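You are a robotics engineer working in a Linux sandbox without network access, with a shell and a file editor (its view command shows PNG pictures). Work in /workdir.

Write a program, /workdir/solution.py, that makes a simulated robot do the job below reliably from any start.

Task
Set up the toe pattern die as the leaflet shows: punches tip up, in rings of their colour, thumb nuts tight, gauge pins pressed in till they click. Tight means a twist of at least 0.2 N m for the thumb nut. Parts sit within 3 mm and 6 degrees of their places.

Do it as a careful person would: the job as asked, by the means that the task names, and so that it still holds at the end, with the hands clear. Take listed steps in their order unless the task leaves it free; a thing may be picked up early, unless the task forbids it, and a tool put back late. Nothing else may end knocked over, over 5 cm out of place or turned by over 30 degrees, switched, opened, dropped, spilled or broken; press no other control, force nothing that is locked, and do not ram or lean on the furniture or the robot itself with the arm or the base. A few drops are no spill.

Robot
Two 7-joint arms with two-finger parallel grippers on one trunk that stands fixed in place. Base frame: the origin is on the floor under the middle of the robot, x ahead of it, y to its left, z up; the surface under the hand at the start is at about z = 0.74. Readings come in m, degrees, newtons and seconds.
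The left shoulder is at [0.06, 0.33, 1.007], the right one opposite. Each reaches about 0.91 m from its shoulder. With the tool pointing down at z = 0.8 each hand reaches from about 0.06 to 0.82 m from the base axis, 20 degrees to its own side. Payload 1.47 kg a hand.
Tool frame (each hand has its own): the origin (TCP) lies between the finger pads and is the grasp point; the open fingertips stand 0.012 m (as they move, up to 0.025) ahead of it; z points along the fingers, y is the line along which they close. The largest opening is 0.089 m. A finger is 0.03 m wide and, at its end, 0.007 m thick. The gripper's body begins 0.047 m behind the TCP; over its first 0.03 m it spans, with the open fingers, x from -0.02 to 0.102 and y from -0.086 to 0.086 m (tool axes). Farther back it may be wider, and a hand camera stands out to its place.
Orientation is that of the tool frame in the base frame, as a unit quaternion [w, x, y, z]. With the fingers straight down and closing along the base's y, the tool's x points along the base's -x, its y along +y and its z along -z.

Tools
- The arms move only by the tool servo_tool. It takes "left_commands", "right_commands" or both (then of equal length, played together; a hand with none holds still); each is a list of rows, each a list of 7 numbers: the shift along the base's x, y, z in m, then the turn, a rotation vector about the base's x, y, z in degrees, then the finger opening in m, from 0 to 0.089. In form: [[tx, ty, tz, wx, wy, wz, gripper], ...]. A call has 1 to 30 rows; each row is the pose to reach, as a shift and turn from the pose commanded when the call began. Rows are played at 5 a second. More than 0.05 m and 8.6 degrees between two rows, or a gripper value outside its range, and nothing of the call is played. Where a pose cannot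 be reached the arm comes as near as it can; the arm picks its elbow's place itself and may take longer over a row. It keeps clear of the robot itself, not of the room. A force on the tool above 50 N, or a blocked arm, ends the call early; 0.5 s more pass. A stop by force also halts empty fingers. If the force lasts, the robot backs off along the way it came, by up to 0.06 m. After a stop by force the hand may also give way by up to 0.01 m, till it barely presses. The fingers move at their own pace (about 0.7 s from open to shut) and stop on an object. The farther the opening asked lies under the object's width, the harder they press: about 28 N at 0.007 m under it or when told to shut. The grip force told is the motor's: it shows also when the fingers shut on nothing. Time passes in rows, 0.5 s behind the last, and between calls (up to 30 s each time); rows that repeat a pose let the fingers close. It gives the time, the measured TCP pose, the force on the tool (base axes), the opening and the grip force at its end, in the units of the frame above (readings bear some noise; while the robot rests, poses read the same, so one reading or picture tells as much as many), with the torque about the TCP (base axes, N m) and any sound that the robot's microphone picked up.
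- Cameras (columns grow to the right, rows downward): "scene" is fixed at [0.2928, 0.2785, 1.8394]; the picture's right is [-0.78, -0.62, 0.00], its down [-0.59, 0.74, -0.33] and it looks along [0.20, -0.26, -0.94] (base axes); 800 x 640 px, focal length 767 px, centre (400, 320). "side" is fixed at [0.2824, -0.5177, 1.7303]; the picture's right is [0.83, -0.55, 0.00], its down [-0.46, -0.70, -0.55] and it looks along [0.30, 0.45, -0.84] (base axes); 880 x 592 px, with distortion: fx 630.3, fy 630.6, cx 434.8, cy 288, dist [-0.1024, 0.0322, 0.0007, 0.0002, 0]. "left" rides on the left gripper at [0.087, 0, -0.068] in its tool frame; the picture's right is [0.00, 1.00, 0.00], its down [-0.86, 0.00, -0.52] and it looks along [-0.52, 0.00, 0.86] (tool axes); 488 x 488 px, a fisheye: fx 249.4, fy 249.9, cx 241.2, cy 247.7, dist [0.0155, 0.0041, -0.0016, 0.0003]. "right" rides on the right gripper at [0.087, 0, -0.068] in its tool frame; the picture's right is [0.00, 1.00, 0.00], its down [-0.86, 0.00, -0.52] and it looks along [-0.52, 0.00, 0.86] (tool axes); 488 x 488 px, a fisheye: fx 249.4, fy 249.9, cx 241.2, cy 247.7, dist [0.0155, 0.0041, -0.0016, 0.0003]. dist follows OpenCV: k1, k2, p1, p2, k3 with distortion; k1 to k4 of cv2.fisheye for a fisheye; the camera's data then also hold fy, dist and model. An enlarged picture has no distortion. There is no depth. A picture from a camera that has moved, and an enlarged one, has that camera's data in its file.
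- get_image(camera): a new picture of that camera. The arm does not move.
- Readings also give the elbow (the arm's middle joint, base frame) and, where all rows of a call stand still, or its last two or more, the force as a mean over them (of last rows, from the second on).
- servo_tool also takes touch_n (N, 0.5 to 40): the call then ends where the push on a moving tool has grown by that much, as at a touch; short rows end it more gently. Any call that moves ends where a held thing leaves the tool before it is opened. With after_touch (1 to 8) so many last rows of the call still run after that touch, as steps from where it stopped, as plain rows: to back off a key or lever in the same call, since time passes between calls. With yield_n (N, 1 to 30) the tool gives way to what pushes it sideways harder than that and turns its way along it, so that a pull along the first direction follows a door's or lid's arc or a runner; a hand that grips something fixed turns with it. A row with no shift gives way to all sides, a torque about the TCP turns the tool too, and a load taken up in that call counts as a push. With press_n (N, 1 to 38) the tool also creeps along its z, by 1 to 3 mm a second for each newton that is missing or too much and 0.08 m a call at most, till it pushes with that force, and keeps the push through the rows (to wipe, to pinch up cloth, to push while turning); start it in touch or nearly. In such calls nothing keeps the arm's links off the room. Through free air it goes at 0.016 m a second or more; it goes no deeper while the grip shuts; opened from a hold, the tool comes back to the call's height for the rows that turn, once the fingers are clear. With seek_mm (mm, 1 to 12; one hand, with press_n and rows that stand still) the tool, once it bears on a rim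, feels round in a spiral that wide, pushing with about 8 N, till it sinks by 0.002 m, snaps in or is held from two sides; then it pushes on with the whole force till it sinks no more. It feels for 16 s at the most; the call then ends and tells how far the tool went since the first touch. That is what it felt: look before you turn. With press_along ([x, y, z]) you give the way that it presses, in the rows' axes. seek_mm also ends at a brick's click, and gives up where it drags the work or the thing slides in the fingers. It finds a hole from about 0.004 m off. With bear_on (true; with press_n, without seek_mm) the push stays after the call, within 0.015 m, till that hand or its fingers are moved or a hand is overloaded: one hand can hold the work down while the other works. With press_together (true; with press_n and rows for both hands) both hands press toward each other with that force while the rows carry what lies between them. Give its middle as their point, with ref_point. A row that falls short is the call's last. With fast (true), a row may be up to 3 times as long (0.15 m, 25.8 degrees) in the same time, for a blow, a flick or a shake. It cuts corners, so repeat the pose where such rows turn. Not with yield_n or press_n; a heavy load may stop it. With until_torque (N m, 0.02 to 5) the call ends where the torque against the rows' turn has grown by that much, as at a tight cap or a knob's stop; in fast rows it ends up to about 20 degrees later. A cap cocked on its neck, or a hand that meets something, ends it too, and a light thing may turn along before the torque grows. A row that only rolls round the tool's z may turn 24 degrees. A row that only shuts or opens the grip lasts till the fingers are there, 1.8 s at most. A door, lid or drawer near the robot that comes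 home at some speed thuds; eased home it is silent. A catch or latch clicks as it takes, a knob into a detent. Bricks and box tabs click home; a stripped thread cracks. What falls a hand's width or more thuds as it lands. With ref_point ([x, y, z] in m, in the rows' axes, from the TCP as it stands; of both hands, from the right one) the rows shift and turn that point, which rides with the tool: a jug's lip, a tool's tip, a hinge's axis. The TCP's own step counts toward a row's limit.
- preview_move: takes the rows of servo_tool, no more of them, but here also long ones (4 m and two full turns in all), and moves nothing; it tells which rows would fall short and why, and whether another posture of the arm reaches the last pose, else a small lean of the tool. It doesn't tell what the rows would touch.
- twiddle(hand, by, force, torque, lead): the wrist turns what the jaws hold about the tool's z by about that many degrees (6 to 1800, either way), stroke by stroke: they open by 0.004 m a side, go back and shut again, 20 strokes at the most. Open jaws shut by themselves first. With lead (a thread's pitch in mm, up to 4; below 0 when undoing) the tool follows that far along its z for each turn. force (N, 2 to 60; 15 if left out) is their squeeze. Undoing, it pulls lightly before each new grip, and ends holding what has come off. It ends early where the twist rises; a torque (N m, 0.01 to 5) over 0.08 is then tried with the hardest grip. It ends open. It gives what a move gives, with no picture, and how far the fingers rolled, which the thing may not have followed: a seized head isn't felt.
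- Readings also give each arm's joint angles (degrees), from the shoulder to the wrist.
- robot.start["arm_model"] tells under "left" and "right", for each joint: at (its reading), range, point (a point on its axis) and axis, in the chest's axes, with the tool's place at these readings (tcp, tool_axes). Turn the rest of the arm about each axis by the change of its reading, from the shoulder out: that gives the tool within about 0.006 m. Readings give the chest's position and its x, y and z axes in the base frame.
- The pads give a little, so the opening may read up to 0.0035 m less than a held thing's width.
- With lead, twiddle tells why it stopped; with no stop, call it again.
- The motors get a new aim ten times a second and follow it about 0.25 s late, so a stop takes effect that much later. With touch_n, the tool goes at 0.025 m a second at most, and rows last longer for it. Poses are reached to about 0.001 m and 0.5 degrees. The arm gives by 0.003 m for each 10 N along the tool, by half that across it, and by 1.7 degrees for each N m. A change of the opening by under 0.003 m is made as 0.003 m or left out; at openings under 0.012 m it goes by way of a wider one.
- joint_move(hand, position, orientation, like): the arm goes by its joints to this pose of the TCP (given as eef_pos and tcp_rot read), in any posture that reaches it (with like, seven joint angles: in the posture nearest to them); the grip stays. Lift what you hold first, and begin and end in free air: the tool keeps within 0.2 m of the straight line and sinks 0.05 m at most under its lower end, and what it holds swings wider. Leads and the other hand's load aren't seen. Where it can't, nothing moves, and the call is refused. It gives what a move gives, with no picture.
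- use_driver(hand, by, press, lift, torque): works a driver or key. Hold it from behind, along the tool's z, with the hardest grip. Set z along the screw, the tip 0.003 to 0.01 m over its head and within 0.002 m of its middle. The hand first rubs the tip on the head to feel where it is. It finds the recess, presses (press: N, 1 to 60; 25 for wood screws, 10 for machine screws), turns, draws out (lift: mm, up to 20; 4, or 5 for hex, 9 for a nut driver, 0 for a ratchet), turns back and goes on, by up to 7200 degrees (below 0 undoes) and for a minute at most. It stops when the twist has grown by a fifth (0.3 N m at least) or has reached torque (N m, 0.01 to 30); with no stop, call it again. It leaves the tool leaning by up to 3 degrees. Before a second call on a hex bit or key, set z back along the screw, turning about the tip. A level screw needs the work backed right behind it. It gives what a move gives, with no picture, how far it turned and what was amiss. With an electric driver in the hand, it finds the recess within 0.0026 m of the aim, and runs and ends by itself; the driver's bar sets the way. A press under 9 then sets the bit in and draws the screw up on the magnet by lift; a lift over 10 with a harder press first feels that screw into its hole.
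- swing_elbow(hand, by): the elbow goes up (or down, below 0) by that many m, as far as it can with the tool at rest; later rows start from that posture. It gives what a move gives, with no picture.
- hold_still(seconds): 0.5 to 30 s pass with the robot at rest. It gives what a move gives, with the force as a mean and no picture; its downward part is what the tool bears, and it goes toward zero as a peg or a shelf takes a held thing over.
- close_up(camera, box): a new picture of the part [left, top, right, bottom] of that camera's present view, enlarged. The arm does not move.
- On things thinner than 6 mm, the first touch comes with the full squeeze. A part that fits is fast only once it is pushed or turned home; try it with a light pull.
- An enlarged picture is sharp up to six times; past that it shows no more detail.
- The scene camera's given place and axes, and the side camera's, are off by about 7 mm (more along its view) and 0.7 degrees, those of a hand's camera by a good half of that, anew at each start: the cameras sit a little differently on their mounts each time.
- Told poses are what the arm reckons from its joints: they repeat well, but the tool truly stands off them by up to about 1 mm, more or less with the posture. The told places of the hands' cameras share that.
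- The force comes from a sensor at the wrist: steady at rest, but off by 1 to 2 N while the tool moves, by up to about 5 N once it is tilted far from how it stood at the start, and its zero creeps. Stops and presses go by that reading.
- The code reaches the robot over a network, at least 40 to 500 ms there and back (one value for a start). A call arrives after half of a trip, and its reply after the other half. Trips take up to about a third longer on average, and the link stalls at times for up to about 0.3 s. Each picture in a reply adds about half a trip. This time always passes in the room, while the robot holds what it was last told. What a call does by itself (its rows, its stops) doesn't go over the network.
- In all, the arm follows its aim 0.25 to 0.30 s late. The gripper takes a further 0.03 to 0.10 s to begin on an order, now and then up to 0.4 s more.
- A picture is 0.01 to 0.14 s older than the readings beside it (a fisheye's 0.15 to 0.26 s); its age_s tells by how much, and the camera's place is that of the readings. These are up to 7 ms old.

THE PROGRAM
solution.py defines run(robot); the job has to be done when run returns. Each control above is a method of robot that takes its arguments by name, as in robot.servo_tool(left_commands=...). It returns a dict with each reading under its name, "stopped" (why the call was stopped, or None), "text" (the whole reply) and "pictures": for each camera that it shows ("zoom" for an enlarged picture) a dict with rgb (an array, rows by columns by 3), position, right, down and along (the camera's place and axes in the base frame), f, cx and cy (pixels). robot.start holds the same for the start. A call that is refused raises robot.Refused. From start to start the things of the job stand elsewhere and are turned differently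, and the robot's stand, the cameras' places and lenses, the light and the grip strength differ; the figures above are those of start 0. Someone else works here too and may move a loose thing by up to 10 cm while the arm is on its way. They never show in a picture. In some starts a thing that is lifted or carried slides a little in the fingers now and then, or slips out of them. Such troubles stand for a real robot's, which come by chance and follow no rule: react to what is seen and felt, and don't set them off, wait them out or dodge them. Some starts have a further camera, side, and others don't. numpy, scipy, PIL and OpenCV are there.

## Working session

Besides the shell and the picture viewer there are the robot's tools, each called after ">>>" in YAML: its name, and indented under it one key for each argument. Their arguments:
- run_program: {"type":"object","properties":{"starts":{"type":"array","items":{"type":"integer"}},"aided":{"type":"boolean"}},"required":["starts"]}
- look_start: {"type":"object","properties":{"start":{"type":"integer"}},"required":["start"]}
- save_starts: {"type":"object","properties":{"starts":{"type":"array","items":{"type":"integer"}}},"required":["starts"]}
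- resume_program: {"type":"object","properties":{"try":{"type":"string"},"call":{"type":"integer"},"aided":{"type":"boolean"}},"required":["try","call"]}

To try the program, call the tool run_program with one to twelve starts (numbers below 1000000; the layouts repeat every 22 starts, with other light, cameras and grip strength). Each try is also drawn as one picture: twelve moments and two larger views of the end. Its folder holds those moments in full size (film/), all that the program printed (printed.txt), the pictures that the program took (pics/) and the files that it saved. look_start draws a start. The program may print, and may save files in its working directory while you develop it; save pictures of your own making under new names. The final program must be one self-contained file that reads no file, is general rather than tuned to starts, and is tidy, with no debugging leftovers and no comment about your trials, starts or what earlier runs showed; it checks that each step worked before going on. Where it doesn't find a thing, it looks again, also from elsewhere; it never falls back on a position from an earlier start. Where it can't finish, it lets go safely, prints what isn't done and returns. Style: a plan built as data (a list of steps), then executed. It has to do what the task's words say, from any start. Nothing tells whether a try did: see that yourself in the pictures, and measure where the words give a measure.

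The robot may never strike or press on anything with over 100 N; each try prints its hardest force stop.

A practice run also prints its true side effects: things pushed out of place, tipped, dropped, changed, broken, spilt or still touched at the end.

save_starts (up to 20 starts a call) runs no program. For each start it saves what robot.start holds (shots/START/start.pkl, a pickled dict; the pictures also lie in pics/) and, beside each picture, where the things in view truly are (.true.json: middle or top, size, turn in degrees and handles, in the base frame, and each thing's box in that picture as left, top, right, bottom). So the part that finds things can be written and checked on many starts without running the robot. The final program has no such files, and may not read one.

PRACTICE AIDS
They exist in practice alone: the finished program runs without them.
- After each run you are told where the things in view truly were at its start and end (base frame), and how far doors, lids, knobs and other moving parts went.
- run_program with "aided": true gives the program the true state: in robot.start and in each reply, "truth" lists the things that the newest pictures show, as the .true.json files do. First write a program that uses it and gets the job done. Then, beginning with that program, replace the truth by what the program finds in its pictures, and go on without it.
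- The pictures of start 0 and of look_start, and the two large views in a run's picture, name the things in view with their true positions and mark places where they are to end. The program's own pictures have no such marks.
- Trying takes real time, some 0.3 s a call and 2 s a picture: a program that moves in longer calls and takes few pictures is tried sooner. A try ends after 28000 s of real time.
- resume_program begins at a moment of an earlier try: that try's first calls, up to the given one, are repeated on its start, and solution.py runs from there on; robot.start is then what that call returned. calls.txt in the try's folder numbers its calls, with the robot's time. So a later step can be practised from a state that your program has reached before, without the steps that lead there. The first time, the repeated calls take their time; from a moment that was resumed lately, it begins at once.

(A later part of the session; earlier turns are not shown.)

```bash
cd /workdir; head -c 29000 src/p6_job.py
```

```text
# ---------------------------------------------------------------- the job

class Job:
    CRUISE = TABLE + 108
    VIEWPOINTS = [(0, 0, 0), (100, -90, -30), (-40, -130, 20), (110, 50, -20)]
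    TAPS = [(0, 0), (-1, 0), (1, 0), (0, 1), (0, -1), (-2, 0), (2, 0)]
    ATTEMPTS = 16

    def __init__(self, robot):
        self.robot = robot
        self.arms = [Arm(robot, "left"), Arm(robot, "right")]
        self.bench, self.last = Bench(), None
        self.turns = cycle((10, -35, 45, -10))

    def planner(self):
        return Planner(self.bench, self.arms)

    # ---- getting about

    def lifted(self, arm, tool):
        """The tool pose, raised till the empty hand passes over everything on the bench."""
        lowest = apply(tool, hand_points(round(arm.gap))[0])[:, 2].min()
        return arm.drawn_in(raised(tool, max(0, self.CRUISE - lowest)))

    def skimming(self, arm, route):
        """The route at a finger's breadth over what lies under the hand and its load, which so has not far to fall."""
        ground = cv2.dilate(self.bench.relief(), np.ones((9, 9))) + 13
        load = apply(arm.hold, box_points(arm.load.shape.low, arm.load.shape.high, 6))
        points = np.vstack([hand_points(round(arm.gap))[0], load])
        heights = [pose[2, 3] + (ground[cell_of(apply(pose, points))] - apply(pose, points)[:, 2]).max() for pose in route]
        return [arm.drawn_in(raised(pose, z - pose[2, 3])) for pose, z in zip(route, maximum_filter1d(heights, 3))]

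    def lane(self, arm, goal):
        """Poses by which a held plate comes to the die low and in front of the studs, rather than high over them."""
        front = shifted(goal, (-52, 0, 0))
        entry = rigid(goal[:3, :3], (min(arm.aim[0], front[0, 3]), arm.aim[1], goal[2, 3]))
        return [entry, front] if arm.load.kind in PLATES and apart(arm.aimed, goal) > 60 else []

    def cross(self, arm, goal, opening=None, via=()):
        """Up, across and down to the goal, drawing back on the way where the leaflet is too near."""
        gap, stride = arm.gap if opening is None else opening, 12 if arm.load else 45
        start, end = (arm.aimed, goal) if arm.load else (self.lifted(arm, arm.aimed), self.lifted(arm, goal))
        skip = [thing for thing in self.bench.things if thing.kind != "leaflet"]
        if not np.allclose(start, arm.aimed, atol=1):
            arm.move(start, stride=stride, rest=0)
        for back in (0, 50, 100, 150):
            middle = [shifted(start, (-back, 0, 0)), shifted(end, (-back, 0, 0))] if back else via
            route = arm.route([*middle, end], 0.8 * stride)
            if arm.load:
                route = self.skimming(arm, [start, *route])
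            if min(self.bench.clearance(pose, gap, skip) for pose in route) > 0:
                break
        arm.mind_posture([*route, goal], self.bench.middle()[1] + Bench.LEFT_WALL - 30)
        arm.move(*route, goal, opening=opening, stride=stride)

    def park(self, arm, viewpoint=(0, 0, 0)):
        """Takes the hand out of the other's way, to where its camera overlooks the bench."""
        middle = self.bench.middle()[1] if self.bench.one("die") else -10
        place = np.array((490, middle + 270, 1040) if arm.side == "left" else (460, middle - 320, 1040))
        tool = tool_pose(place + np.multiply(viewpoint, (1, arm.outward, 1)), 0, 30)
        if arm.twisted and not arm.load:
            arm.move(self.lifted(arm, arm.aimed), rest=0)
            arm.unwind(tool)
        if not np.allclose(tool, arm.aimed, atol=5):
            self.cross(arm, tool, None if arm.load else 89)

    def travel(self, arm, goal, opening=None, via=()):
        for other in sorted(self.arms, key=lambda other: other is arm):
            if other is not arm or arm.twisted and not arm.load:
                self.park(other)
        self.cross(arm, goal, opening, via)

    def back_off(self, arm):
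        """Takes the push off the hand, loosens empty fingers and draws the hand straight up."""
        if arm.force[2] > 10:
            arm.move(raised(arm.pose, 3), rest=0)
        if not arm.load:
            arm.grip(min(arm.gap + 5, 89))
        arm.unlock_elbow()
        if arm.pose[2, 3] < self.CRUISE + 25:
            arm.move(arm.drawn_in(raised(arm.aimed, LOOK_HEIGHT)), stride=10)

    # ---- looking

    def overlook(self, attempt):
        """Whole pictures of the bench from both hands; each attempt looks from elsewhere."""
        for arm in self.arms:
            self.park(arm, self.VIEWPOINTS[attempt % len(self.VIEWPOINTS)])
        return [arm.look() for arm in self.arms]

    def look_round(self, place, size, turn):
        """Two enlarged pictures of a square of the bench round a place (x, y), from opposite sides."""
        spot, views = at(*place, TABLE), []
        arm = min(self.arms, key=lambda arm: apart(spot, at(*arm.shoulder)))
        headings = arm.bearing(spot) + turn + np.array([-90, 90])
        for heading in sorted(headings, key=lambda heading: abs(heading - arm.aim[3])):
            tool = arm.drawn_in(tool_pose((*place, TABLE + 160), heading))
            while self.bench.clearance(tool, 89, plenty=10) < 10:
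                tool = shifted(tool, 0.05 * (arm.shoulder - tool[:3, 3]))
            self.travel(arm, tool, 89)
            views.append(self.bench.hushed(arm.zoom(Slab(size, size, 55), spot, 0)))
        return views

    def calibrate(self, arm):
        """Finds how the hand's camera truly sits, from views of the die with the wrist turned. Gives the die's pose."""
        die = self.bench.one("die")
        bearing = arm.bearing(die.pose)
        above = arm.drawn_in(tool_pose(die.pose[:3, 3] + (-20, 0, 185), 0))[:3, 3]
        poses = [tool_pose(above, bearing + turn) for turn in (-100, 0, 100)]
        views = []
        for tool in poses + [tool_pose(above + (-60, 0, 10), bearing, 20)]:
            self.travel(arm, tool, 89)
            views.append(arm.zoom(die.shape, die.pose, 22).blued())
        correction, pose, good = calibration(views, die.shape, die.pose)
        if good < 3:
            raise Setback(f"the {arm.side} camera did not see the die well")
        arm.correction = correction
        return pose

    def find_die(self, attempt):
        bench = self.bench
        bench.things = []
        bench.find_slab("die", "blue", [TABLE], self.overlook(attempt), True)
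        if not bench.one("die"):
            raise Setback("the die is not in sight")
        die = levelled(np.mean([self.calibrate(arm) for arm in self.arms], axis=0), TABLE)
        bench.things = [Thing("die", die)] + [Thing("stud", die @ STUD_LINE @ at(*place)) for place in STUDS]
        bench.things += [Thing("lug", die @ at(-7.5, y), 1) for y in (-138, 138)]

    def survey(self, attempt):
        """Finds anew the things laid out on the bench, from elsewhere while some are missing. Gives the last views."""
        bench = self.bench
        bench.forget([thing for thing in bench.loose("block", *HANDLING) if not thing.astray])
        for viewpoint in range(attempt, attempt + 3):
            views = self.overlook(viewpoint)
            bench.find_leaflet(views)
            if not bench.one("block"):
                bench.find_slab("block", "wood", [TABLE], views, bench.free_cells("die", "rack"))
            bench.find_plates(views)
            bench.find_rings(self.arms, views)
            if not bench.lacks("leaflet", "block", *PLATES, *LYING_LOOSE):
                break
        block, arm = bench.one("block"), self.arms[1]
        if block:
            self.travel(arm, arm.drawn_in(block.pose @ tool_pose((5, 0, 150), 0)), 89)
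            bench.stock_block(arm)
        return views

    def search(self, lost, places):
        """Looks for a lost part round the places in turn, and at each lead from two more sides. Tells whether it is found."""
        bench, kind, shape = self.bench, lost.kind, lost.shape
        length = (shape.high - shape.low).max()
        for place in places:
            turn, bar, found = next(self.turns), 0.17 if np.linalg.norm(place - lost.centre[:2]) < 60 else 0.24, None
            for lead in bench.leads(kind, self.look_round(place, 125 + 0.7 * length, turn), place, bar - 0.11):
                views = self.look_round(lead.centre[:2], 15 + length, turn - np.copysign(50, turn))
                guesses = [lead.pose, end_for_end(shape, lead.pose)] if stance_of(lead.pose) == LYING else [lead.pose]
                for score, thing in bench.sightings(kind, views, guesses):
                    if score > bar:
                        bar, found = score, thing
                if bar > 0.3:
                    break
            if found:
                bench.things.append(found)
                return True
        return False

    def examine(self, arm, thing, doubts, *searches, lookalikes=()):
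        """Measures a part, from other sides too where need be. It may turn out to be one of the lookalikes."""
        here, centre, self.last = arm.aimed, at(*thing.centre), thing
        for turn in (0, 40, -40):
            if turn:
                self.travel(arm, self.lifted(arm, centre @ at(yaw=turn) @ inverse(centre) @ here))
            view = self.bench.close_view(arm, thing, 6 + max(searches[0][:3]) + 8 * thing.astray)
            fits = [(guess, fit([view], guess.shape, guess.pose, doubts, *searches)) for guess in (thing, *lookalikes)]
            guess, found = max(fits, key=lambda pair: pair[1].support)
            kind, pose, seen = guess.kind, found.pose, found.support > 0.55
            if not seen:
                score, pose = likeliest([self.bench.hushed(view, thing)], guess.shape, [pose, guess.pose])
                seen = score > (0.17 if thing.astray else 0.35)
            if seen:
                thing.kind, thing.pose, thing.doubt = kind, pose, 0.3
                return
        self.bench.dismiss(thing)
        raise Setback(f"the {thing.kind} is not where it should be")

    # ---- taking a part

    def take(self, grasp):
        """Looks closely at the part and grips it. Tells whether it did; it doesn't where the look calls for a new choice."""
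        bench, (_, arm, thing, grip, opening) = self.bench, grasp
        kind, expected, lying = thing.kind, thing.pose, stance_of(thing.pose) == LYING
        bench.tried.append(expected @ grip.tool)
        self.travel(arm, raised(expected @ grip.tool, LOOK_HEIGHT), open_gap(grip.gap))
        if bench.in_block(thing):
            bench.follow_block(arm)
            sizes = [Thing(other, thing.pose) for other in RINGS if kind in RINGS and other != kind]
            self.examine(arm, thing, (1, 1, 0.3, 0.5, 0.5, 0), (3.5, 3.5, 0, 0, 0, 0), lookalikes=sizes)
            bench.holes.add(min(SLOTS, key=lambda slot: apart(bench.one("block").pose @ at(*slot), thing.pose)))
        else:
            turn, span = 4 if kind in PLATES else 9 * lying, 5 if thing.astray else 11
            flipped = [Thing(kind, end_for_end(thing.shape, expected))] if kind == "thumb nut" and not lying else []
            self.examine(arm, thing, (5, 5, 0.3, 0.2 * (not lying), 0.2, turn), (span, span, 0, 0, 0, turn), lookalikes=flipped)
        if thing.kind != kind or apart(thing.pose, expected) > 5 or abs(tilt_of(thing.pose) - tilt_of(expected)) > 45:
            return False
        tool = thing.pose @ grip.tool
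        arm.move(raised(tool, LOOK_HEIGHT), raised(tool, 22), opening=opening, rest=0)
        # A low part is only held where the fingers, which grow longer as they shut, come right down on the ground beside it.
        flat = thing.astray and bench.clearance(raised(tool, -6 if thing.shape.slender else -3.5), grip.gap, [thing]) <= 0
        growth = max(0, finger_length(grip.gap) - finger_length(opening))
        if not arm.feel(raised(tool, -(4 + growth) * flat), 5, stride=2.5 if flat else 5):
            if arm.pose[2, 3] + growth * flat - tool[2, 3] > 1.5:
                thing.misses, thing.astray = thing.misses + 1, not bench.in_block(thing)
                raise Setback(f"the fingers met something beside the {kind}")
            arm.move(raised(arm.aimed, 0.6 + growth), rest=0)
        aside = apply(inverse(tool), thing.centre)[0]
        if grip.gap == thing.shape.height and abs(aside) > 14:
            # Fingers that came down clear of a wall draw up to it, so as to get at both ends.
            arm.feel(arm.aimed @ at(aside - np.copysign(5, aside)), 3)
        if not arm.seize(thing, grip.gap):
            bench.dismiss(thing)
            raise Setback(f"the fingers missed the {kind}")
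        bench.forget([thing])
        thing.step, thing.misses = None, 0
        arm.move(raised(arm.aimed, 22), stride=8, rest=0)
        return True

    def hand_over(self, giver, handover):
        """Offers the held rod to the other hand, which sees that it comes tip first and takes it. Gives that hand."""
        thing, (offer, taker, grip) = giver.load, handover
        self.travel(giver, offer)
        thing.pose = giver.pose @ giver.hold
        tool = thing.pose @ grip.tool
        self.cross(taker, tool @ at(z=-LOOK_HEIGHT), open_gap(grip.gap))
        if thing.kind in RINGS and not self.tip_first(thing):
            giver.hold = end_for_end(thing.shape, giver.hold)
            raise Setback(f"the {thing.kind} is held by its tip")
        try:
            taker.feel(tool, 5)
            if np.linalg.norm(taker.pose[:3, 3] - tool[:3, 3]) > 5 or not taker.seize(thing, grip.gap):
                raise Setback(f"the other hand did not get hold of the {thing.kind}")
            giver.release()
        finally:
            empty = giver if taker.load else taker
            empty.grip(open_gap(grip.gap))
            empty.move(empty.aimed @ at(z=-LOOK_HEIGHT))
        return taker

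    def tip_first(self, thing):
        """Whether a punch between the two hands fits what they see better as it is taken to lie than end for end."""
        views = [arm.zoom(thing.shape, thing.pose, 8) for arm in self.arms]
        this_way, that_way = (sum(fit([view], thing.shape, pose, (2,) * 6, (4, 4, 0, 0, 0, 0)).support for view in views)
                              for pose in (thing.pose, end_for_end(thing.shape, thing.pose)))
        return this_way > that_way

    def dislodge(self, thing):
        """Pushes or drags a part that the fingers cannot get round; it has to be sought anew."""
        shove, self.last = self.planner().shove(thing), thing
        if shove:
            arm, tools = shove
            self.bench.tried.append(tools[0])
            self.travel(arm, raised(tools[0], LOOK_HEIGHT), 0)
            if thing.kind in PLATES:
                arm.feel(raised(tools[1], -4), 5)
                arm.wipe(tools[-1][:3, 3] - tools[1][:3, 3])
            elif arm.feel(tools[0], 5, stride=5):
                arm.feel(tools[-1], 8)
        self.bench.dismiss(thing)

    # ---- putting it down

    def measure_load(self, arm, bumped):
        """Finds how the part lies in the fingers. A rod that was bumped may have swung far round between them."""
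        thing, turn = arm.load, np.eye(4)
        if thing.kind in PLATES:
            thing.pose = arm.pose @ arm.hold
            found = self.bench.measure(arm, thing, (1, 3, 2, 3, 0.7, 0.7), (0, 6, 6, 6, 0, 0), (2, 0, 0, 0, 0, 1))
        else:
            turn = at(yaw=np.degrees(np.arctan2(arm.hold[1, 0], -arm.hold[1, 1])))
            thing.pose = arm.pose @ arm.hold @ turn
            view, pads = self.bench.close_view(arm, thing, 18), at(z=thing.shape.height - 12)
            fits = {swing: fit([view], thing.shape, thing.pose @ pads @ tipped(swing) @ inverse(pads),
                               (0.7, 0.5, 2.5, 0.4, 4, 0), (0, 1.2, 10, 0, 0, 0), (0, 0, 0, 0, 12, 0))
                    for swing in (range(-36, 37, 12) if bumped and thing.shape.slender else [0])}
            found = fits[max(fits, key=lambda swing: fits[swing].support - abs(swing) / 200
                             + likeness(view, thing.shape, fits[swing].pose))]
        if found.support > (0.4 if bumped else 0.55):
            # One view tells depth poorly, so a rod that has not clearly slid keeps its height.
            pose, ray = found.pose, found.pose[:3, 3] - arm.eye[:3, 3]
            slide = pose[2, 3] - thing.pose[2, 3]
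            if thing.shape.slender and abs(slide) < 2:
                pose = shifted(pose, -ray * slide / ray[2])
            arm.hold = inverse(arm.pose) @ pose @ inverse(turn)

    def sight(self, arm, goal, pose):
        """Where a pose that belongs to the goal lies, going by a look at the goal's guide from the hand."""
        if not goal.guide:
            return pose
        self.bench.things.append(arm.load)
        found = self.bench.measure(arm, goal.guide, (2, 2, 0.5, 0.2, 0.2, 1), (2.5, 2.5, 0, 0, 0, 0))
        self.bench.forget([arm.load])
        return found.pose @ inverse(goal.guide.pose) @ pose if found.support > 0.5 else pose

    def let_down(self, arm, goal, target, drop):
        """Lowers the part to drop over the target, tapping round for the way in. Tells whether it got deep enough."""
        def tool(height, offset):
            return shifted(target, apply(at(yaw=heading_of(arm.pose)), (*offset, height))) @ inverse(arm.hold)

        if not arm.feel(tool(goal.mouth + 4, (0, 0)), 6, stride=5):
            raise Setback(f"something is in the way of the {arm.load.kind}")
        for offset in self.TAPS:
            arm.move(tool(goal.mouth + 3, offset), stride=10)
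            arm.feel(tool(drop if goal.guide else -2, offset), 5)
            height = (arm.pose @ arm.hold)[2, 3] - target[2, 3]
            if height < goal.drop + 1.5 or not goal.guide:
                return True
        return False

    def put(self, arm, goal):
        """Sets the held part on the goal, lets go and sees that it rests there."""
        thing, lying = arm.load, stance_of(goal.poses[0]) == LYING
        for attempt in range(4):
            setting = self.planner().setting(arm, thing, arm.hold, arm.gap, goal)
            if not setting:
                raise Setback(f"the hand has no room to set the {thing.kind} down")
            self.bench.tried.append(setting.pose @ inverse(arm.hold))
            over = raised(setting.pose, goal.mouth + HOVER) @ inverse(arm.hold)
            self.travel(arm, over, via=self.lane(arm, over) if goal.step else ())
            if not lying:
                self.measure_load(arm, bumped=attempt > 0)
                if tilt_of(over @ arm.hold) > 8:
                    continue
            target = self.sight(arm, goal, setting.pose)
            if self.let_down(arm, goal, target, setting.drop):
                break
        else:
            raise Setback(f"the {thing.kind} does not go in")
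        push = HANDLING[thing.kind].push if goal.step else 0
        thing.fast = push > 0 and arm.push(arm.hold[:3, 3], target[:3, 3] + (0, 0, setting.drop - 2), push)
        thing.pose, thing.astray = goal.poses[0] if lying else setting.pose, not goal.guide
        arm.release()
        arm.move(arm.drawn_in(raised(arm.aimed, LOOK_HEIGHT)))
        self.bench.things.append(thing)
        if goal.guide:
            self.confirm(arm, thing, target, goal.mouth, goal.mouth if push else 2.5)
            thing.pose = setting.pose

    def confirm(self, arm, thing, pose, leeway, slack=2.5):
        """Sees that the part is at the pose. It is sought up to leeway higher, and passes up to slack."""
        thing.pose, plate = pose, thing.kind in PLATES
        self.examine(arm, thing, (0.7, 0.7, 4, 1, 1, 0.7 * plate), (2, 2, min(leeway, 14), 0, 0, 0))
        if thing.pose[2, 3] - pose[2, 3] > slack:
            thing.astray = True
            raise Setback(f"the {thing.kind} stands too high")
        thing.pose, thing.doubt = pose, 0.0

    # ---- the steps

    def seat(self, step, height):
        return self.bench.one("die").pose @ STUD_LINE @ at(*step.place, height)

    def bring(self, step):
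        """Brings a part to rest at the step's place, one that has gone astray before any other. Gives the part."""
        bench, handling = self.bench, HANDLING[step.kind]
        rest = self.seat(step, handling.rest)
        goal = Goal(turned_round(step.kind, rest), handling.drop - handling.rest, handling.mouth - handling.rest,
                    bench.one(handling.guide), step)
        for _ in range(12):
            things = bench.loose(step.kind)
            if not things:
                self.last = Thing(step.kind, rest)
                raise Setback(f"no {step.kind} is in sight")
            for thing in things:
                sunk = thing.pose[2, 3] - rest[2, 3] < (goal.mouth if handling.push else 2)
                if sunk and apart(thing.pose, rest) < 2 and tilt_of(thing.pose) < 4:
                    thing.pose, thing.doubt = levelled(rest, thing.pose[2, 3]), 0.0
                    return thing
            things = [thing for thing in things if thing.astray] or things
            move = self.planner().move(things, goal)
            if not move:
                if things[0].astray or step.kind in LYING_LOOSE:
                    self.dislodge(things[0])
                raise Setback(f"the hands cannot get at the {step.kind}")
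            grasp, place = move
            if self.take(grasp):
                arm, place = (self.hand_over(grasp.arm, place), goal) if isinstance(place, Handover) else (grasp.arm, place)
                self.put(arm, place)
                if place is goal:
                    return grasp.thing
        raise Setback(f"the {step.kind} could not be brought to its place")

    def stand_over(self, thing, depth, gap):
        """Brings the best placed hand over a part on the die, and gives the arm and the tool's pose at the part."""
        arm, tool = best_approach(self.arms, thing, depth, gap)
        self.travel(arm, arm.drawn_in(raised(tool, LOOK_HEIGHT)), open_gap(thing.shape.width))
        expected, top = thing.pose, (0, 0, thing.shape.height)
        self.examine(arm, thing, (0.7, 0.7, 4, 1, 1, 0), (2, 2, 11, 0, 0, 0))
        return arm, shifted(tool, apply(thing.pose, top) - apply(expected, top))

    def screw_tight(self, nut, seat):
        arm, tool = self.stand_over(nut, 13, nut.shape.width)
        arm.move(raised(tool, 16))
        if not arm.feel(tool, 5):
            raise Setback("the fingers met something beside the thumb nut")
        if not any(arm.screw(1800, TWIST) >= TIGHT for _ in range(9)):
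            raise Setback("the thumb nut does not come tight")
        arm.move(arm.drawn_in(raised(arm.aimed, LOOK_HEIGHT)))
        self.confirm(arm, nut, seat, 9)

    def press_home(self, pin, seat):
        """Pushes on the head of a pin that has not yet clicked, with shut fingers."""
        arm, tool = self.stand_over(pin, 0, 0)
        head, proud = apply(pin.pose, (0, 0, pin.shape.height)), pin.pose[2, 3] - seat[2, 3]
        arm.move(raised(tool, 10), opening=0, rest=4)
        clicked = arm.push(apply(inverse(tool), head), head - (0, 0, proud + 5), 34)
        arm.move(arm.drawn_in(raised(arm.aimed, LOOK_HEIGHT)))
        self.confirm(arm, pin, seat, 11)
        if not clicked and proud > 1:
            raise Setback("the gauge pin did not click")

    def do(self, step):
        thing = next((thing for thing in self.bench.things if thing.step is step), None) or self.bring(step)
        thing.step, thing.astray = step, False
        if step.finish and not thing.fast:
            getattr(self, step.finish)(thing, self.seat(step, HANDLING[step.kind].seat))
        thing.fast = True

    def steps_left(self):
        return [step for step in PLAN if not any(thing.step is step and thing.fast for thing in self.bench.things)]

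    # ---- setbacks

    def free_hands(self):
        """Draws the hands back and puts down what they hold."""
        for arm in sorted(self.arms, key=lambda arm: arm.pose[2, 3]):
            self.back_off(arm)
            if arm.load:
                self.put(arm, self.planner().resting_place(arm))

    def take_stock(self, attempt):
        """Surveys the bench anew. A lost part is sought where it was last before that, and farther and farther round after."""
        lost = self.last if self.last and self.bench.lacks(self.last.kind) else None
        if not (lost and self.search(lost, [lost.centre[:2]])):
            views = self.survey(attempt)
            if lost and self.bench.lacks(lost.kind) and not self.search(lost, self.bench.beat(lost, views)):
                raise Impasse(f"the {lost.kind} cannot be found")

    def persist(self, action):
        """Runs action(attempt) till it meets no setback."""
        for attempt in range(self.ATTEMPTS):
            try:
                if attempt:
                    self.free_hands()
                return action(attempt)
            except (Setback, self.robot.Refused) as setback:
                print("Setback:", setback)
        raise Impasse("new attempts do not help")

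    def carry_out(self, step):
        def action(attempt):
            if attempt:
                self.take_stock(attempt - 1)
            self.do(step)

        self.bench.tried = []
        self.persist(action)

    def withdraw(self, attempt):
        """Parks the hands. A part for which no better place turns up is lowered till it touches, and let go."""
        for arm in self.arms:
            if arm.load:
                with suppress(Setback):
                    arm.feel(raised(arm.aimed, -130), 5)
                arm.release()
        for arm in sorted(self.arms, key=lambda arm: arm.pose[2, 3]):
            self.park(arm)
```

```bash
cd /workdir; tail -c +29001 src/p6_job.py; cat src/p7_main.py
```

```text
def run(robot):
    job = Job(robot)
    try:
        job.persist(job.find_die)
        job.persist(job.survey)
        while job.steps_left():
            job.carry_out(job.steps_left()[0])
    except Impasse as impasse:
        print("Giving up:", impasse)
        with suppress(Impasse):
            job.persist(lambda _: job.free_hands())
    with suppress(Impasse):
        job.persist(job.withdraw)
    for step in job.steps_left():
        print(f"Not done: the {step.kind} at {step.place}")
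    if not job.steps_left():
        print("The die is set up.")
```

```bash
cd /workdir; cat tmp/show.sh; ls -d runs/039* 2>/dev/null || ls -d */039* | head -20
```

```text
show () 
{ 
    awk -v a=$2 -v b=$3 '/^  #[0-9]+/{n=substr($1,2)+0} n>=a&&n<=b' runs/$1/log.txt | grep -v "aim err" | sed -e 's/ j\[[^]]*\] ey[-0-9.]*//' -e "s/{'camera': //" | cut -c1-${4:-170}
}
runs/039_start3003
runs/039_start3004
runs/039_start3005
runs/039_start3006
runs/039_start3007
runs/039_start3008
runs/039_start3009
runs/039_start3010
runs/039_start3011
runs/039_start3012
runs/039_start3013
runs/039_start3014
```

```bash
cd /workdir; cat src/dev.py src/devrun.py; cat tmp/mont.py
```

```text
# ================================================================ development harness
import pickle as _pickle, time as _time, os as _os, traceback as _tb

class _Proxy:
    def __init__(s, robot, n=0):
        s._r, s.n, s.start, s.Refused = robot, n, robot.start, robot.Refused
        s.t = robot.start.get('time', 0); s.truth = robot.start.get('truth')
    def __getattr__(s, name):
        f = getattr(s._r, name)
        def call(**kw):
            t = _time.time()
            r = f(**kw); s.n += 1; s.t = r.get('time', s.t); s.truth = r.get('truth') or s.truth
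            h = 'left' if ('left_commands' in kw or kw.get('hand') == 'left' or kw.get('camera') == 'left') else 'right'
            opts = {k: v for k, v in kw.items() if not k.endswith('_commands')}
            if name in ('close_up', 'get_image'):
                _log(f'  #{s.n} {name} {opts}')
            else:
                extra = [l for l in r['text'].split('\n') if l.strip() and not l.startswith(('left_', 'right_', 'chest', 'time', 'left joints', 'right joints'))]
                rows = kw.get(h + '_commands', [])
                _log(f"  #{s.n} t{s.t:.0f} {name[:5]} {h[0]} {len(rows)} {opts or ''} p{np.round(np.array(r[h+'_eef_pos'])*1e3,1).tolist()} g{r[h+'_finger_gap']*1e3:.1f} F{r[h+'_wrist_force']} j{[int(v) for v in r[h+'_joint angles']]} ey{r[h+'_elbow'][1]:.2f} {extra or ''}")
            return r
        return call

_LOG = open('log.txt', 'w')
def _log(*a):
    _LOG.write(' '.join(str(x) for x in a) + '\n'); _LOG.flush()
_print = print
def print(*a):
    _log('>>', *a)
    _print(f'#{_R.n}', *a)
_R = None
def _p6(M):
    return np.round(np.r_[M[:3, 3], Rotation.from_matrix(M[:3, :3]).as_rotvec(degrees=True)], 2).tolist()
_fit, _nfit = fit, [0]
_QUIET = [False]
def fit(views, shape, guess, doubts, *searches):
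    out = _fit(views, shape, guess, doubts, *searches); view = views[0]
    if _QUIET[0]: return out
    name = next((k for k, v in SHAPES.items() if v is shape), '?'); _nfit[0] += 1
    tag = f"f{_R.n:04d}_{_nfit[0]:03d}_{name.replace(' ', '_')}"
    _log(f'    {tag} sup {out.support:.2f}/{out.shown} at {np.round(out.pose[:3,3],2).tolist()} yaw {yaw_of(out.pose):.2f} d {_p6(inverse(guess) @ out.pose)}')
    im = np.ascontiguousarray(view.picture['rgb'][..., ::-1].clip(0, 255).astype(np.uint8))
    for P, c in ((guess, (255, 128, 0)), (out.pose, (0, 0, 255))):
        pts, _ = shown_outline(view, shape, P)
        if len(pts):
            for u in view.project(apply(P, pts)):
                cv2.circle(im, (int(u[0] * 16), int(u[1] * 16)), 12, c, -1, cv2.LINE_AA, 4)
    cv2.imwrite(tag + '.jpg', im, [cv2.IMWRITE_JPEG_QUALITY, 85])
    pic = dict(view.picture); pic['rgb'] = cv2.imencode('.jpg', np.ascontiguousarray(pic['rgb'].clip(0, 255).astype(np.uint8)), [cv2.IMWRITE_JPEG_QUALITY, 97, cv2.IMWRITE_JPEG_SAMPLING_FACTOR, cv2.IMWRITE_JPEG_SAMPLING_FACTOR_444])[1]
    _pickle.dump(dict(pic=pic, corr=inverse(view.told) @ view.pose, screens=view.screens, kind=name, guess=guess, doubts=doubts, searches=searches, out=tuple(out)), open(tag + '.pkl', 'wb'))
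    return out
_move = Arm.move
def _move2(self, *a, **k):
    try:
        return _move(self, *a, **k)
    finally:
        _log('      aim err', np.round(self.coordinates(self.pose, self.aim[3]) - self.aim, 1).tolist())
Arm.move = _move2

_choose = Planner.move
def _choose2(self, things, goal):
    t = _time.process_time()
    mv = _choose(self, things, goal)
    if not mv: return mv
    g, p = mv
    _log(f'  -- choose {g.thing.kind} at {np.round(g.thing.pose[:3,3],1).tolist()} {g.arm.side} att {np.round(attitude_of(g.thing.pose @ g.grip.tool)).tolist()} gap {g.grip.gap:.0f}/{g.opening:.0f} cost {g.cost:.1f} {"" if p is goal else "HANDOVER " + str(np.round(p.offer[:3,3]).tolist()) if isinstance(p, Handover) else "STOPOVER " + str((np.round(p.poses[0][:3,3]).tolist(), stance_of(p.poses[0])))} cpu {_time.process_time()-t:.1f}')
    return g, p
Planner.move = _choose2
_setting = Job.let_down
def _let_down(self, arm, goal, target, drop):
    _log(f'  -- let_down target {np.round(target[:3,3],2).tolist()} drop {drop:.1f} att {np.round(attitude_of(target @ inverse(arm.hold)),1).tolist()} hold {_p6(arm.hold)}')
    return _setting(self, arm, goal, target, drop)
Job.let_down = _let_down
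_survey = Job.survey
def _survey2(self, attempt):
    try:
        return _survey(self, attempt)
    finally:
        for t in self.bench.things:
            _log(f'      {t.kind} {np.round(t.pose[:3,3],1).tolist()} yaw {yaw_of(t.pose):.1f} {"placed" if t.step else ""}')
Job.survey = _survey2

def _plain(o, memo):
    if id(o) in memo: return ('@ref', id(o))
    if isinstance(o, (Job, Arm, Bench, Thing, Linkage)):
        memo[id(o)] = 1
        return ('@obj', id(o), type(o).__name__, {k: _plain(v, memo) for k, v in vars(o).items() if k not in ('robot', 'turns')})
    if isinstance(o, Step): return ('@step', PLAN.index(o))
    if isinstance(o, list): return [_plain(v, memo) for v in o]
    return o
def _build(o, memo, robot):
    if isinstance(o, tuple) and o and isinstance(o[0], str):
        if o[0] == '@ref': return memo[o[1]]
        if o[0] == '@step': return PLAN[o[1]]
        if o[0] == '@obj':
            x = memo[o[1]] = object.__new__(globals()[o[2]])
            for k, v in o[3].items(): setattr(x, k, _build(v, memo, robot))
            if o[2] in ('Arm', 'Job'): x.robot = robot
            if o[2] == 'Thing': x.misses = 0
            if o[2] == 'Arm' and not hasattr(x, 'offsets'): x.offsets = []
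            return x
    if isinstance(o, list): return [_build(v, memo, robot) for v in o]
    return o
def _save(job, k):
    _pickle.dump((_R.n, _plain(job, {})), open(f'state{k}.pkl', 'wb'))
    _log(f'==== state {k} at call {_R.n}, real {_time.time()-_T0:.0f} s, cpu {_time.process_time():.0f} s')
_T0 = _time.time()
_play = Arm.play
_look_round = Job.look_round
def _look2(self, place, size, turn):
    _R.truth = []
    views = _look_round(self, place, size, turn); out = []
    for k, v in enumerate(views):
        pic = dict(v.picture); pic['rgb'] = cv2.imencode('.png', np.ascontiguousarray(pic['rgb']))[1]
        out.append(dict(pic=pic, corr=inverse(v.told) @ v.pose, screens=v.screens))
    _pickle.dump(dict(views=out, kind=self.last.kind, place=place, size=size, things=[(t.kind, t.pose, t.doubt, bool(t.step)) for t in self.bench.things], truth=_R.truth), open(f'look{_R.n:04d}.pkl', 'wb'))
    return views
Job.look_round = _look2
_sightings = Bench.sightings
def _sightings2(self, kind, views, guesses):
    _QUIET[0] = True
    try: out = _sightings(self, kind, views, guesses)
    finally: _QUIET[0] = False
    ims = [np.ascontiguousarray(v.picture['rgb'][..., ::-1]) for v in views]
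    for k, (score, t) in enumerate(out[:3]):
        _log(f'  -- sighting {kind} {score:.2f} at {np.round(t.centre, 1).tolist()} tilt {tilt_of(t.pose):.0f} yaw {yaw_of(t.pose):.0f}')
        for im, v in zip(ims, views):
            pts = shown_outline(v, t.shape, t.pose)[0]
            if len(pts) and k == 0:
                for u in v.project(apply(t.pose, pts))[::2]: cv2.circle(im, (int(u[0] * 16), int(u[1] * 16)), 12, (0, 0, 255), -1, cv2.LINE_AA, 4)
    cv2.imwrite(f's{_R.n:04d}.jpg', np.hstack([cv2.resize(im, (488, 488)) for im in ims]))
    return out
Bench.sightings = _sightings2
_tip = Job.tip_first
def _tip2(self, thing):
    giver, taker = sorted(self.arms, key=lambda a: not a.load)
    _R.truth = []; out = []
    for arm in (taker, giver):
        v = arm.zoom(thing.shape, thing.pose, 8)
        pic = dict(v.picture); pic['rgb'] = cv2.imencode('.png', np.ascontiguousarray(pic['rgb']))[1]
        out.append(dict(pic=pic, corr=inverse(v.told) @ v.pose, screens=v.screens))
    _pickle.dump(dict(views=out, kind=thing.kind, pose=thing.pose, giver=giver.pose, taker=taker.pose, truth=_R.truth), open(f'tip{_R.n:04d}.pkl', 'wb'))
    ok = _tip(self, thing)
    for t in _R.truth or []:
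        if t['name'] == thing.kind and np.linalg.norm(np.array(t['centre']) * 1e3 - thing.centre) < 15:
            (_log if ok == (t['tilt'] < 90) else print)('tip check', ok, 'true tilt', t['tilt'])
    return ok
Job.tip_first = _tip2
_search = Job.search
def _search2(self, lost, places):
    kind = lost.kind; ok = _search(self, lost, places)
    if ok:
        t = self.bench.things[-1]; print('found', kind, np.round(t.centre).tolist(), 'tilt', round(tilt_of(t.pose))); _save(self, f'f{_R.n}')
    return ok
Job.search = _search2
def run(robot):
    global _R
    _R = robot = _Proxy(robot)
    try:
        try:
            if RESUME and robot.t > 0:
                def when(r):
                    n = _pickle.load(open(f'/workdir/runs/{r[0]}/state{r[1]}.pkl', 'rb'))[0]
                    ts = [(int(a), int(b)) for a, b in re.findall(r'#(\d+) t(\d+) ', open(f'/workdir/runs/{r[0]}/log.txt').read())]
                    return [b for a, b in ts if a <= n][-1]
                r = min(RESUME, key=lambda r: abs(when(r) - robot.t))
                robot.n, st = _pickle.load(open(f'/workdir/runs/{r[0]}/state{r[1]}.pkl', 'rb'))
                job = _build(st, {}, robot); job.turns = cycle((10, -35, 45, -10))
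            else:
                job = Job(robot); job.persist(job.find_die); job.persist(job.survey)
            while job.steps_left() and PLAN.index(job.steps_left()[0]) < STOP:
                _save(job, f'{PLAN.index(job.steps_left()[0]):02d}')
                job.carry_out(job.steps_left()[0])
        except Impasse as e:
            print('Giving up:', e)
            with suppress(Impasse): job.persist(lambda _: job.free_hands())
        with suppress(Impasse): job.persist(job.withdraw)
        print(f'ENDED at step {PLAN.index(job.steps_left()[0])}' if job.steps_left() else 'DONE', f't={robot.t:.0f}')
    except Exception:
        print(_tb.format_exc()[-700:])
_beat = Bench.beat
Bench.beat = lambda self, lost, views: _beat(self, lost, views)[:BEAT]
BEAT = 12

_excess = Linkage.excess
_mind = Arm.mind_posture
def _mind2(self, route, wall):
    e = self.linkage.excess(self.joints, route, wall)
    if e > 0: _log(f'  -- excess {e:.0f}')
    return _mind(self, route, wall)
Arm.mind_posture = _mind2
import sys,glob,cv2,numpy as np
run=sys.argv[1]; ims=[]; S=int(sys.argv[2])
for a in sys.argv[3:]:
    r=run
    if ':' in a: r,a=a.split(':')
    fs=sorted(glob.glob(f'runs/{r}/s{int(a[1:]):04d}.jpg') if a[0]=='s' else glob.glob(f'runs/{r}/f{int(a):04d}_*.jpg'))
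    for f in fs[:1]:
        im=cv2.imread(f); parts=[im[:,:488],im[:,488:]] if a[0]=='s' else [im]
        for p in parts:
            p=cv2.resize(p,(S,S),interpolation=cv2.INTER_AREA); cv2.putText(p,a,(2,14),0,0.5,(0,255,255),1); ims.append(p)
n=max(1,1500//S); n=min(n,len(ims)); ims+=[ims[0]*0]*(-len(ims)%n)
cv2.imwrite('tmp/a.png',np.vstack([np.hstack(ims[i:i+n]) for i in range(0,len(ims),n)]))
```

```bash
cd /workdir; . tmp/show.sh; show 039_start3005 232 290 200
```

```text
  #232 t428 servo r 2  p[450.5, -183.5, 815.0] g20.0 F[-0.6, -0.4, 0.2] 
  #233 t430 servo r 6 {'touch_n': 5} p[450.8, -183.1, 793.3] g20.0 F[-0.5, -0.4, 0.2] 
  #234 t431 servo r 3  p[450.9, -183.1, 793.5] g8.1 F[-0.3, -0.4, 0.3] 
  #235 t433 servo r 3  p[450.9, -183.2, 815.9] g8.1 F[-0.8, -0.6, 0.0] 
  #236 t440 servo r 30  p[569.2, 7.2, 821.0] g8.1 F[-0.5, -0.7, -0.1] 
  #237 t444 servo r 19  p[633.9, 111.2, 853.0] g8.1 F[-0.7, -0.3, 0.0] 
  #238 close_up 'right', 'box': [189, 241, 314, 395]}
    f0238_152_small_punch sup 0.66/124 at [633.54, 110.96, 804.81] yaw 29.63 d [3.26, -0.04, 0.42, 0.6, -4.78, 0.01]
  #239 close_up 'right', 'box': [104, 171, 391, 373]}
    f0239_153_punch_holder sup 0.97/267 at [616.67, 89.23, 763.92] yaw 0.43 d [0.15, -0.12, -0.08, 0.14, 0.02, 0.6]
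  -- let_down target [630.52, 109.33, 763.96] drop 8.2 att [30.5, 2.2, -0.6] hold [-6.5, 0.01, 48.17, -177.98, -23.59, -3.55]
  #240 t446 servo r 5 {'touch_n': 6} p[634.7, 112.3, 835.2] g8.1 F[-0.6, -0.3, -0.2] 
  #241 t448 servo r 3  p[635.1, 111.8, 833.6] g8.1 F[-0.4, -0.2, 0.0] 
  #242 t449 servo r 7 {'touch_n': 5} p[634.8, 112.0, 830.1] g8.1 F[-0.4, -0.2, 0.5] ["stopped in row 5 (right hand): the force on the tool changed by as much as was asked; the commanded pose now lies 
  #243 t451 servo r 3  p[633.2, 111.6, 833.0] g8.1 F[-0.4, -0.3, -0.1] 
  #244 t453 servo r 7 {'touch_n': 5} p[633.9, 111.8, 830.1] g8.1 F[-0.3, 0.0, 0.7] ["stopped in row 5 (right hand): the force on the tool changed by as much as was asked; the commanded pose now lies o
  #245 t454 servo r 3  p[634.9, 112.3, 833.0] g8.1 F[-0.4, -0.2, 0.2] 
  #246 t456 servo r 7 {'touch_n': 5} p[635.6, 112.7, 829.6] g8.1 F[0.1, 0.2, 0.9] ["stopped in row 6 (right hand): the force on the tool changed by as much as was asked; the commanded pose now lies on
  #247 t457 servo r 3  p[633.2, 112.1, 833.1] g8.1 F[-0.3, -0.2, 0.1] 
  #248 t459 servo r 7 {'touch_n': 5} p[634.3, 112.7, 830.0] g8.1 F[-0.4, -0.2, 0.3] ["stopped in row 5 (right hand): the force on the tool changed by as much as was asked; the commanded pose now lies 
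  #249 t460 servo r 3  p[634.7, 110.8, 833.3] g8.1 F[-0.4, -0.2, 0.0] 
  #250 t462 servo r 7 {'touch_n': 5} p[635.3, 111.1, 829.9] g8.1 F[-0.5, -0.2, 0.6] ["stopped in row 6 (right hand): the force on the tool changed by as much as was asked; the commanded pose now lies 
  #251 t463 servo r 3  p[632.5, 111.6, 832.9] g8.1 F[-0.3, -0.3, -0.2] 
  #252 t465 servo r 7 {'touch_n': 5} p[632.7, 111.5, 830.0] g8.1 F[-0.3, -0.2, 1.0] ["stopped in row 5 (right hand): the force on the tool changed by as much as was asked; the commanded pose now lies 
  #253 t466 servo r 3  p[635.8, 112.3, 833.0] g8.1 F[-0.4, -0.2, 0.0] 
  #254 t468 servo r 7 {'touch_n': 5} p[636.1, 112.9, 829.7] g8.1 F[-0.3, -0.2, 0.6] ["stopped in row 6 (right hand): the force on the tool changed by as much as was asked; the commanded pose now lies 
>> Setback: the hand has no room to set the small punch down
  #255 t470 servo r 7  p[624.5, 104.3, 874.7] g8.1 F[-0.4, -0.2, 0.0] 
  #256 t477 servo r 30  p[527.9, -77.6, 861.1] g8.1 F[-0.3, -0.1, -0.1] 
  #257 t482 servo r 25  p[451.0, -222.7, 827.9] g8.1 F[0.0, -0.1, -0.1] 
  #258 close_up 'right', 'box': [191, 236, 316, 393]}
    f0258_154_small_punch sup 0.75/127 at [438.16, -226.86, 778.48] yaw 14.98 d [-8.96, -0.24, -1.0, -0.71, 12.47, -0.04]
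  #259 t486 servo r 10  p[448.4, -222.9, 830.0] g8.1 F[-0.7, -0.3, -0.4] 
  #260 close_up 'right', 'box': [191, 250, 313, 395]}
    f0260_155_small_punch sup 0.48/126 at [464.24, -208.11, 786.66] yaw 44.43 d [6.54, -0.27, -3.2, 0.09, -11.84, -0.08]
    f0260_156_small_punch sup 0.54/123 at [450.39, -221.79, 775.17] yaw 44.45 d [-9.58, -0.34, -3.7, -0.07, 11.66, 0.05]
    f0260_157_small_punch sup 0.81/128 at [446.09, -225.84, 776.84] yaw 44.46 d [-8.2, -0.23, -2.13, -0.12, 11.28, 0.04]
    f0260_158_small_punch sup 0.83/127 at [446.69, -225.07, 778.9] yaw 44.43 d [-0.79, -0.09, -1.12, -0.1, 0.06, 0.0]
    f0260_159_small_punch sup 0.71/131 at [447.5, -224.01, 781.74] yaw 44.42 d [5.99, 0.09, 2.41, -0.04, -10.73, -0.02]
    f0260_160_small_punch sup 0.58/145 at [437.31, -233.58, 788.11] yaw 44.43 d [-4.18, 0.38, 4.37, 0.14, 1.22, 0.06]
    f0260_161_small_punch sup 0.39/152 at [434.5, -235.77, 789.07] yaw 44.43 d [-2.6, 0.79, 2.72, -0.03, -0.13, -0.02]
  #261 close_up 'right', 'box': [65, 30, 416, 363]}
    f0261_162_block sup 0.99/116 at [487.14, -184.66, 739.9] yaw -0.44 d [-0.17, 0.13, -0.01, 0.02, -0.04, 0.01]
  -- let_down target [446.83, -224.36, 744.85] drop 0.0 att [44.6, 14.8, 0.1] hold [-14.82, 0.25, 47.78, 175.02, 23.09, 22.59]
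  #262 t488 servo r 5 {'touch_n': 6} p[448.0, -222.2, 812.0] g8.1 F[-0.7, -0.6, -0.5] 
  #263 t489 servo r 3  p[448.1, -222.3, 810.7] g8.1 F[-1.0, -0.4, -0.6] 
  #264 t492 servo r 8 {'touch_n': 5} p[448.1, -222.8, 794.7] g8.1 F[-0.8, -0.6, -0.4] 
  #265 t493 servo r 3  p[448.0, -222.9, 794.6] g12.7 F[-0.9, -0.6, -0.3] 
  #266 t495 servo r 4  p[448.0, -222.6, 839.6] g12.7 F[-0.8, -0.6, -0.4] 
  #267 close_up 'right', 'box': [199, 226, 301, 346]}
    f0267_163_small_punch sup 0.89/139 at [447.1, -224.4, 743.58] yaw 29.56 d [0.21, -0.17, -1.28, 0.14, -0.2, -0.0]
  #268 t496 servo l 3  p[490.2, 359.5, 1039.9] g88.9 F[0.7, 0.7, -0.2] 
  #269 t497 servo r 1  p[447.8, -222.7, 875.4] g12.7 F[-1.0, -0.3, -0.2] 
  #270 t500 servo r 11  p[459.6, -230.7, 1039.8] g88.9 F[-0.6, -1.2, -0.2] 
  #271 get_image 'left'}
  #272 get_image 'right'}
    f0272_164_leaflet sup 0.45/155 at [786.23, 38.36, 740.25] yaw 0.22 d [27.36, 39.53, 0.25, -0.1, -0.31, 0.39]
    f0272_165_leaflet sup 0.75/153 at [782.92, 87.62, 742.53] yaw -0.86 d [23.9, -1.22, 2.53, -0.48, -2.77, -0.67]
    f0272_166_leaflet sup 0.49/152 at [785.07, 130.25, 740.02] yaw -0.44 d [25.91, -48.58, 0.02, 0.1, 0.81, -0.27]
    f0272_167_block sup 0.96/144 at [487.92, -184.77, 739.49] yaw -0.49 d [-0.08, -0.77, -0.51, -0.05, 0.01, -0.49]
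    f0272_168_block sup 0.66/144 at [488.05, -168.39, 739.65] yaw -0.54 d [0.05, -14.39, -0.35, -0.1, 0.03, -0.54]
    f0272_169_block sup 0.64/144 at [487.79, -202.08, 740.06] yaw -0.50 d [-0.21, 11.92, 0.06, 0.05, 0.02, -0.5]
    f0272_170_stripper_plate sup 0.90/336 at [599.4, 436.34, 758.8] yaw -4.50 d [1.36, 0.46, -1.2, -0.01, 0.02, 0.5]
    f0272_171_stripper_plate sup 0.36/336 at [600.79, 455.57, 759.24] yaw -4.45 d [-0.29, -10.49, -0.76, 0.02, 0.02, 0.55]
    f0272_172_stripper_plate sup 0.39/336 at [597.75, 416.48, 759.25] yaw -4.51 d [0.83, 10.59, -0.75, -0.01, 0.03, 0.49]
    f0272_173_stripper_plate sup 0.49/336 at [602.36, 439.61, 742.04] yaw -4.62 d [0.39, -0.35, 2.04, 0.11, -0.06, 0.38]
    f0272_174_stripper_plate sup 0.26/336 at [601.19, 419.25, 740.55] yaw -4.19 d [0.38, 9.32, 0.55, -0.01, -0.02, 0.81]
    f0272_175_stripper_plate sup 0.24/336 at [603.84, 456.62, 740.22] yaw -4.65 d [-0.98, -13.52, 0.22, -0.17, -0.01, 0.35]
  #273 close_up 'right', 'box': [154, 109, 195, 151]}
    f0273_176_spring sup 0.25/118 at [690.04, -120.1, 739.99] yaw -0.00 d [-1.96, -6.1, -0.01, -0.04, -0.0, 0.0]
    f0273_177_thumb_nut sup 0.91/118 at [697.19, -116.04, 740.21] yaw 0.00 d [5.19, -2.04, 0.21, 0.07, -0.28, -0.0]
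  #274 close_up 'right', 'box': [74, 106, 115, 146]}
    f0274_178_spring sup 0.25/112 at [710.63, 38.32, 739.94] yaw -0.00 d [-9.37, -13.68, -0.06, 0.02, 0.1, 0.0]
    f0274_179_thumb_nut sup 0.86/129 at [721.21, 53.04, 740.26] yaw 0.00 d [1.21, 1.04, 0.26, 0.04, -0.14, -0.0]
  #275 close_up 'left', 'box': [374, 221, 414, 261]}
    f0275_180_spring sup 0.97/118 at [531.48, 79.95, 739.61] yaw 0.00 d [-0.52, -4.05, -0.39, 0.11, -0.17, 0.0]
    f0275_181_thumb_nut sup 0.20/124 at [539.16, 84.76, 740.06] yaw 0.00 d [7.16, 0.76, 0.06, 0.01, -0.02, -0.0]
  #276 close_up 'right', 'box': [228, 80, 268, 121]}
    f0276_182_spring sup 0.97/118 at [751.18, -235.55, 740.06] yaw 0.00 d [1.18, 0.45, 0.06, 0.08, -0.11, -0.0]
    f0276_183_thumb_nut sup 0.24/122 at [749.29, -232.34, 739.86] yaw 0.00 d [-0.71, 3.66, -0.14, 0.01, -0.04, 0.0]
  #277 t508 servo r 8  p[493.1, -185.1, 889.5] g88.9 F[-0.1, -0.3, 0.1] 
  #278 close_up 'right', 'box': [79, 137, 412, 323]}
    f0278_184_block sup 0.91/144 at [487.5, -184.61, 739.81] yaw -0.44 d [-0.42, 0.16, -0.19, 0.03, -0.07, 0.05]
  #279 close_up 'right', 'box': [304, 236, 366, 314]}
    f0279_185_small_punch sup 0.18/134 at [448.68, -263.6, 744.65] yaw -0.44 d [1.79, 0.72, -0.15, -0.16, -0.14, -0.0]
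    f0279_186_gauge_pin sup 0.04/108 at [443.09, -272.8, 744.86] yaw -0.44 d [-3.73, -8.53, 0.05, 0.29, -0.78, -0.0]
  #280 close_up 'right', 'box': [267, 235, 319, 315]}
    f0280_187_small_punch sup 0.73/136 at [447.91, -223.94, 744.75] yaw -0.44 d [0.71, 0.37, -0.06, 0.32, -0.58, 0.0]
    f0280_188_gauge_pin sup 0.16/120 at [445.25, -224.26, 744.85] yaw -0.43 d [-1.94, 0.03, 0.04, 1.68, -0.52, -0.0]
  #281 close_up 'right', 'box': [224, 235, 266, 316]}
    f0281_189_small_punch sup 0.12/136 at [447.48, -183.91, 744.83] yaw -0.44 d [-0.03, 0.39, 0.02, 0.23, -0.15, -0.0]
    f0281_190_gauge_pin sup 0.12/110 at [447.75, -184.5, 745.63] yaw -0.27 d [0.25, -0.19, 0.82, -2.1, 9.23, 0.0]
  #282 close_up 'right', 'box': [171, 235, 220, 315]}
    f0282_191_small_punch sup 0.66/137 at [448.12, -144.19, 744.79] yaw -0.44 d [0.3, 0.12, -0.01, -0.03, -0.59, 0.0]
    f0282_192_gauge_pin sup 0.08/120 at [441.82, -142.12, 744.84] yaw -0.45 d [-6.01, 2.14, 0.04, 0.81, 1.2, -0.0]
  #283 close_up 'right', 'box': [122, 235, 183, 313]}
    f0283_193_small_punch sup 0.16/134 at [449.73, -104.77, 744.67] yaw -0.44 d [1.62, -0.45, -0.13, -0.22, 0.16, 0.0]
    f0283_194_gauge_pin sup 0.08/102 at [443.48, -101.67, 744.96] yaw -0.38 d [-4.66, 2.61, 0.15, 3.04, -2.31, -0.0]
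  #284 close_up 'right', 'box': [310, 198, 380, 275]}
    f0284_195_small_punch sup 0.96/136 at [487.07, -264.32, 744.73] yaw -0.44 d [0.19, 0.29, -0.07, 0.41, -0.43, 0.0]
    f0284_196_gauge_pin sup 0.23/120 at [486.93, -264.49, 744.78] yaw -0.44 d [0.05, 0.12, -0.02, -0.88, 0.85, 0.0]
  #285 close_up 'right', 'box': [270, 197, 329, 276]}
    f0285_197_small_punch sup 0.08/143 at [488.03, -223.67, 744.75] yaw -0.44 d [0.82, 0.95, -0.06, 0.15, 0.1, 0.0]
    f0285_198_gauge_pin sup 0.12/110 at [490.4, -223.27, 744.8] yaw -0.44 d [3.19, 1.37, -0.01, -0.15, -0.27, 0.0]
  #286 close_up 'right', 'box': [223, 196, 270, 276]}
    f0286_199_small_punch sup 0.06/141 at [488.81, -184.41, 744.75] yaw -0.44 d [1.3, 0.21, -0.06, -0.08, -0.04, -0.0]
    f0286_200_gauge_pin sup 0.12/110 at [491.43, -184.48, 744.89] yaw -0.43 d [3.93, 0.17, 0.08, 0.39, -2.54, -0.0]
  #287 close_up 'right', 'box': [162, 196, 218, 276]}
    f0287_201_small_punch sup 0.77/142 at [487.92, -144.52, 744.79] yaw -0.44 d [0.11, 0.09, -0.01, 0.01, -0.27, -0.0]
    f0287_202_gauge_pin sup 0.19/104 at [482.89, -141.8, 745.77] yaw -0.82 d [-4.94, 2.77, 0.97, 5.18, 8.46, -0.0]
  #288 close_up 'right', 'box': [109, 197, 178, 274]}
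    f0288_203_small_punch sup 0.06/143 at [489.04, -105.23, 744.74] yaw -0.44 d [0.93, -0.6, -0.07, -0.0, 0.01, 0.0]
    f0288_204_gauge_pin sup 0.08/118 at [491.47, -106.64, 744.84] yaw -0.46 d [3.37, -2.0, 0.04, 2.68, 0.6, 0.0]
  #289 close_up 'right', 'box': [315, 157, 394, 228]}
    f0289_205_small_punch sup 0.16/140 at [526.31, -264.2, 744.81] yaw -0.44 d [-0.58, 0.72, -0.0, 0.07, -0.04, 0.0]
    f0289_206_gauge_pin sup 0.93/110 at [525.84, -264.94, 744.72] yaw -0.44 d [-1.05, -0.03, -0.08, -0.38, 0.2, 0.0]
  #290 close_up 'right', 'box': [272, 154, 340, 226]}
    f0290_207_small_punch sup 0.08/145 at [526.59, -224.59, 744.82] yaw -0.44 d [-0.6, 0.33, 0.01, 0.17, 0.2, 0.0]
    f0290_208_gauge_pin sup 0.05/106 at [519.44, -211.29, 744.9] yaw -0.44 d [-7.86, 13.57, 0.09, 3.11, -0.02, -0.0]
```

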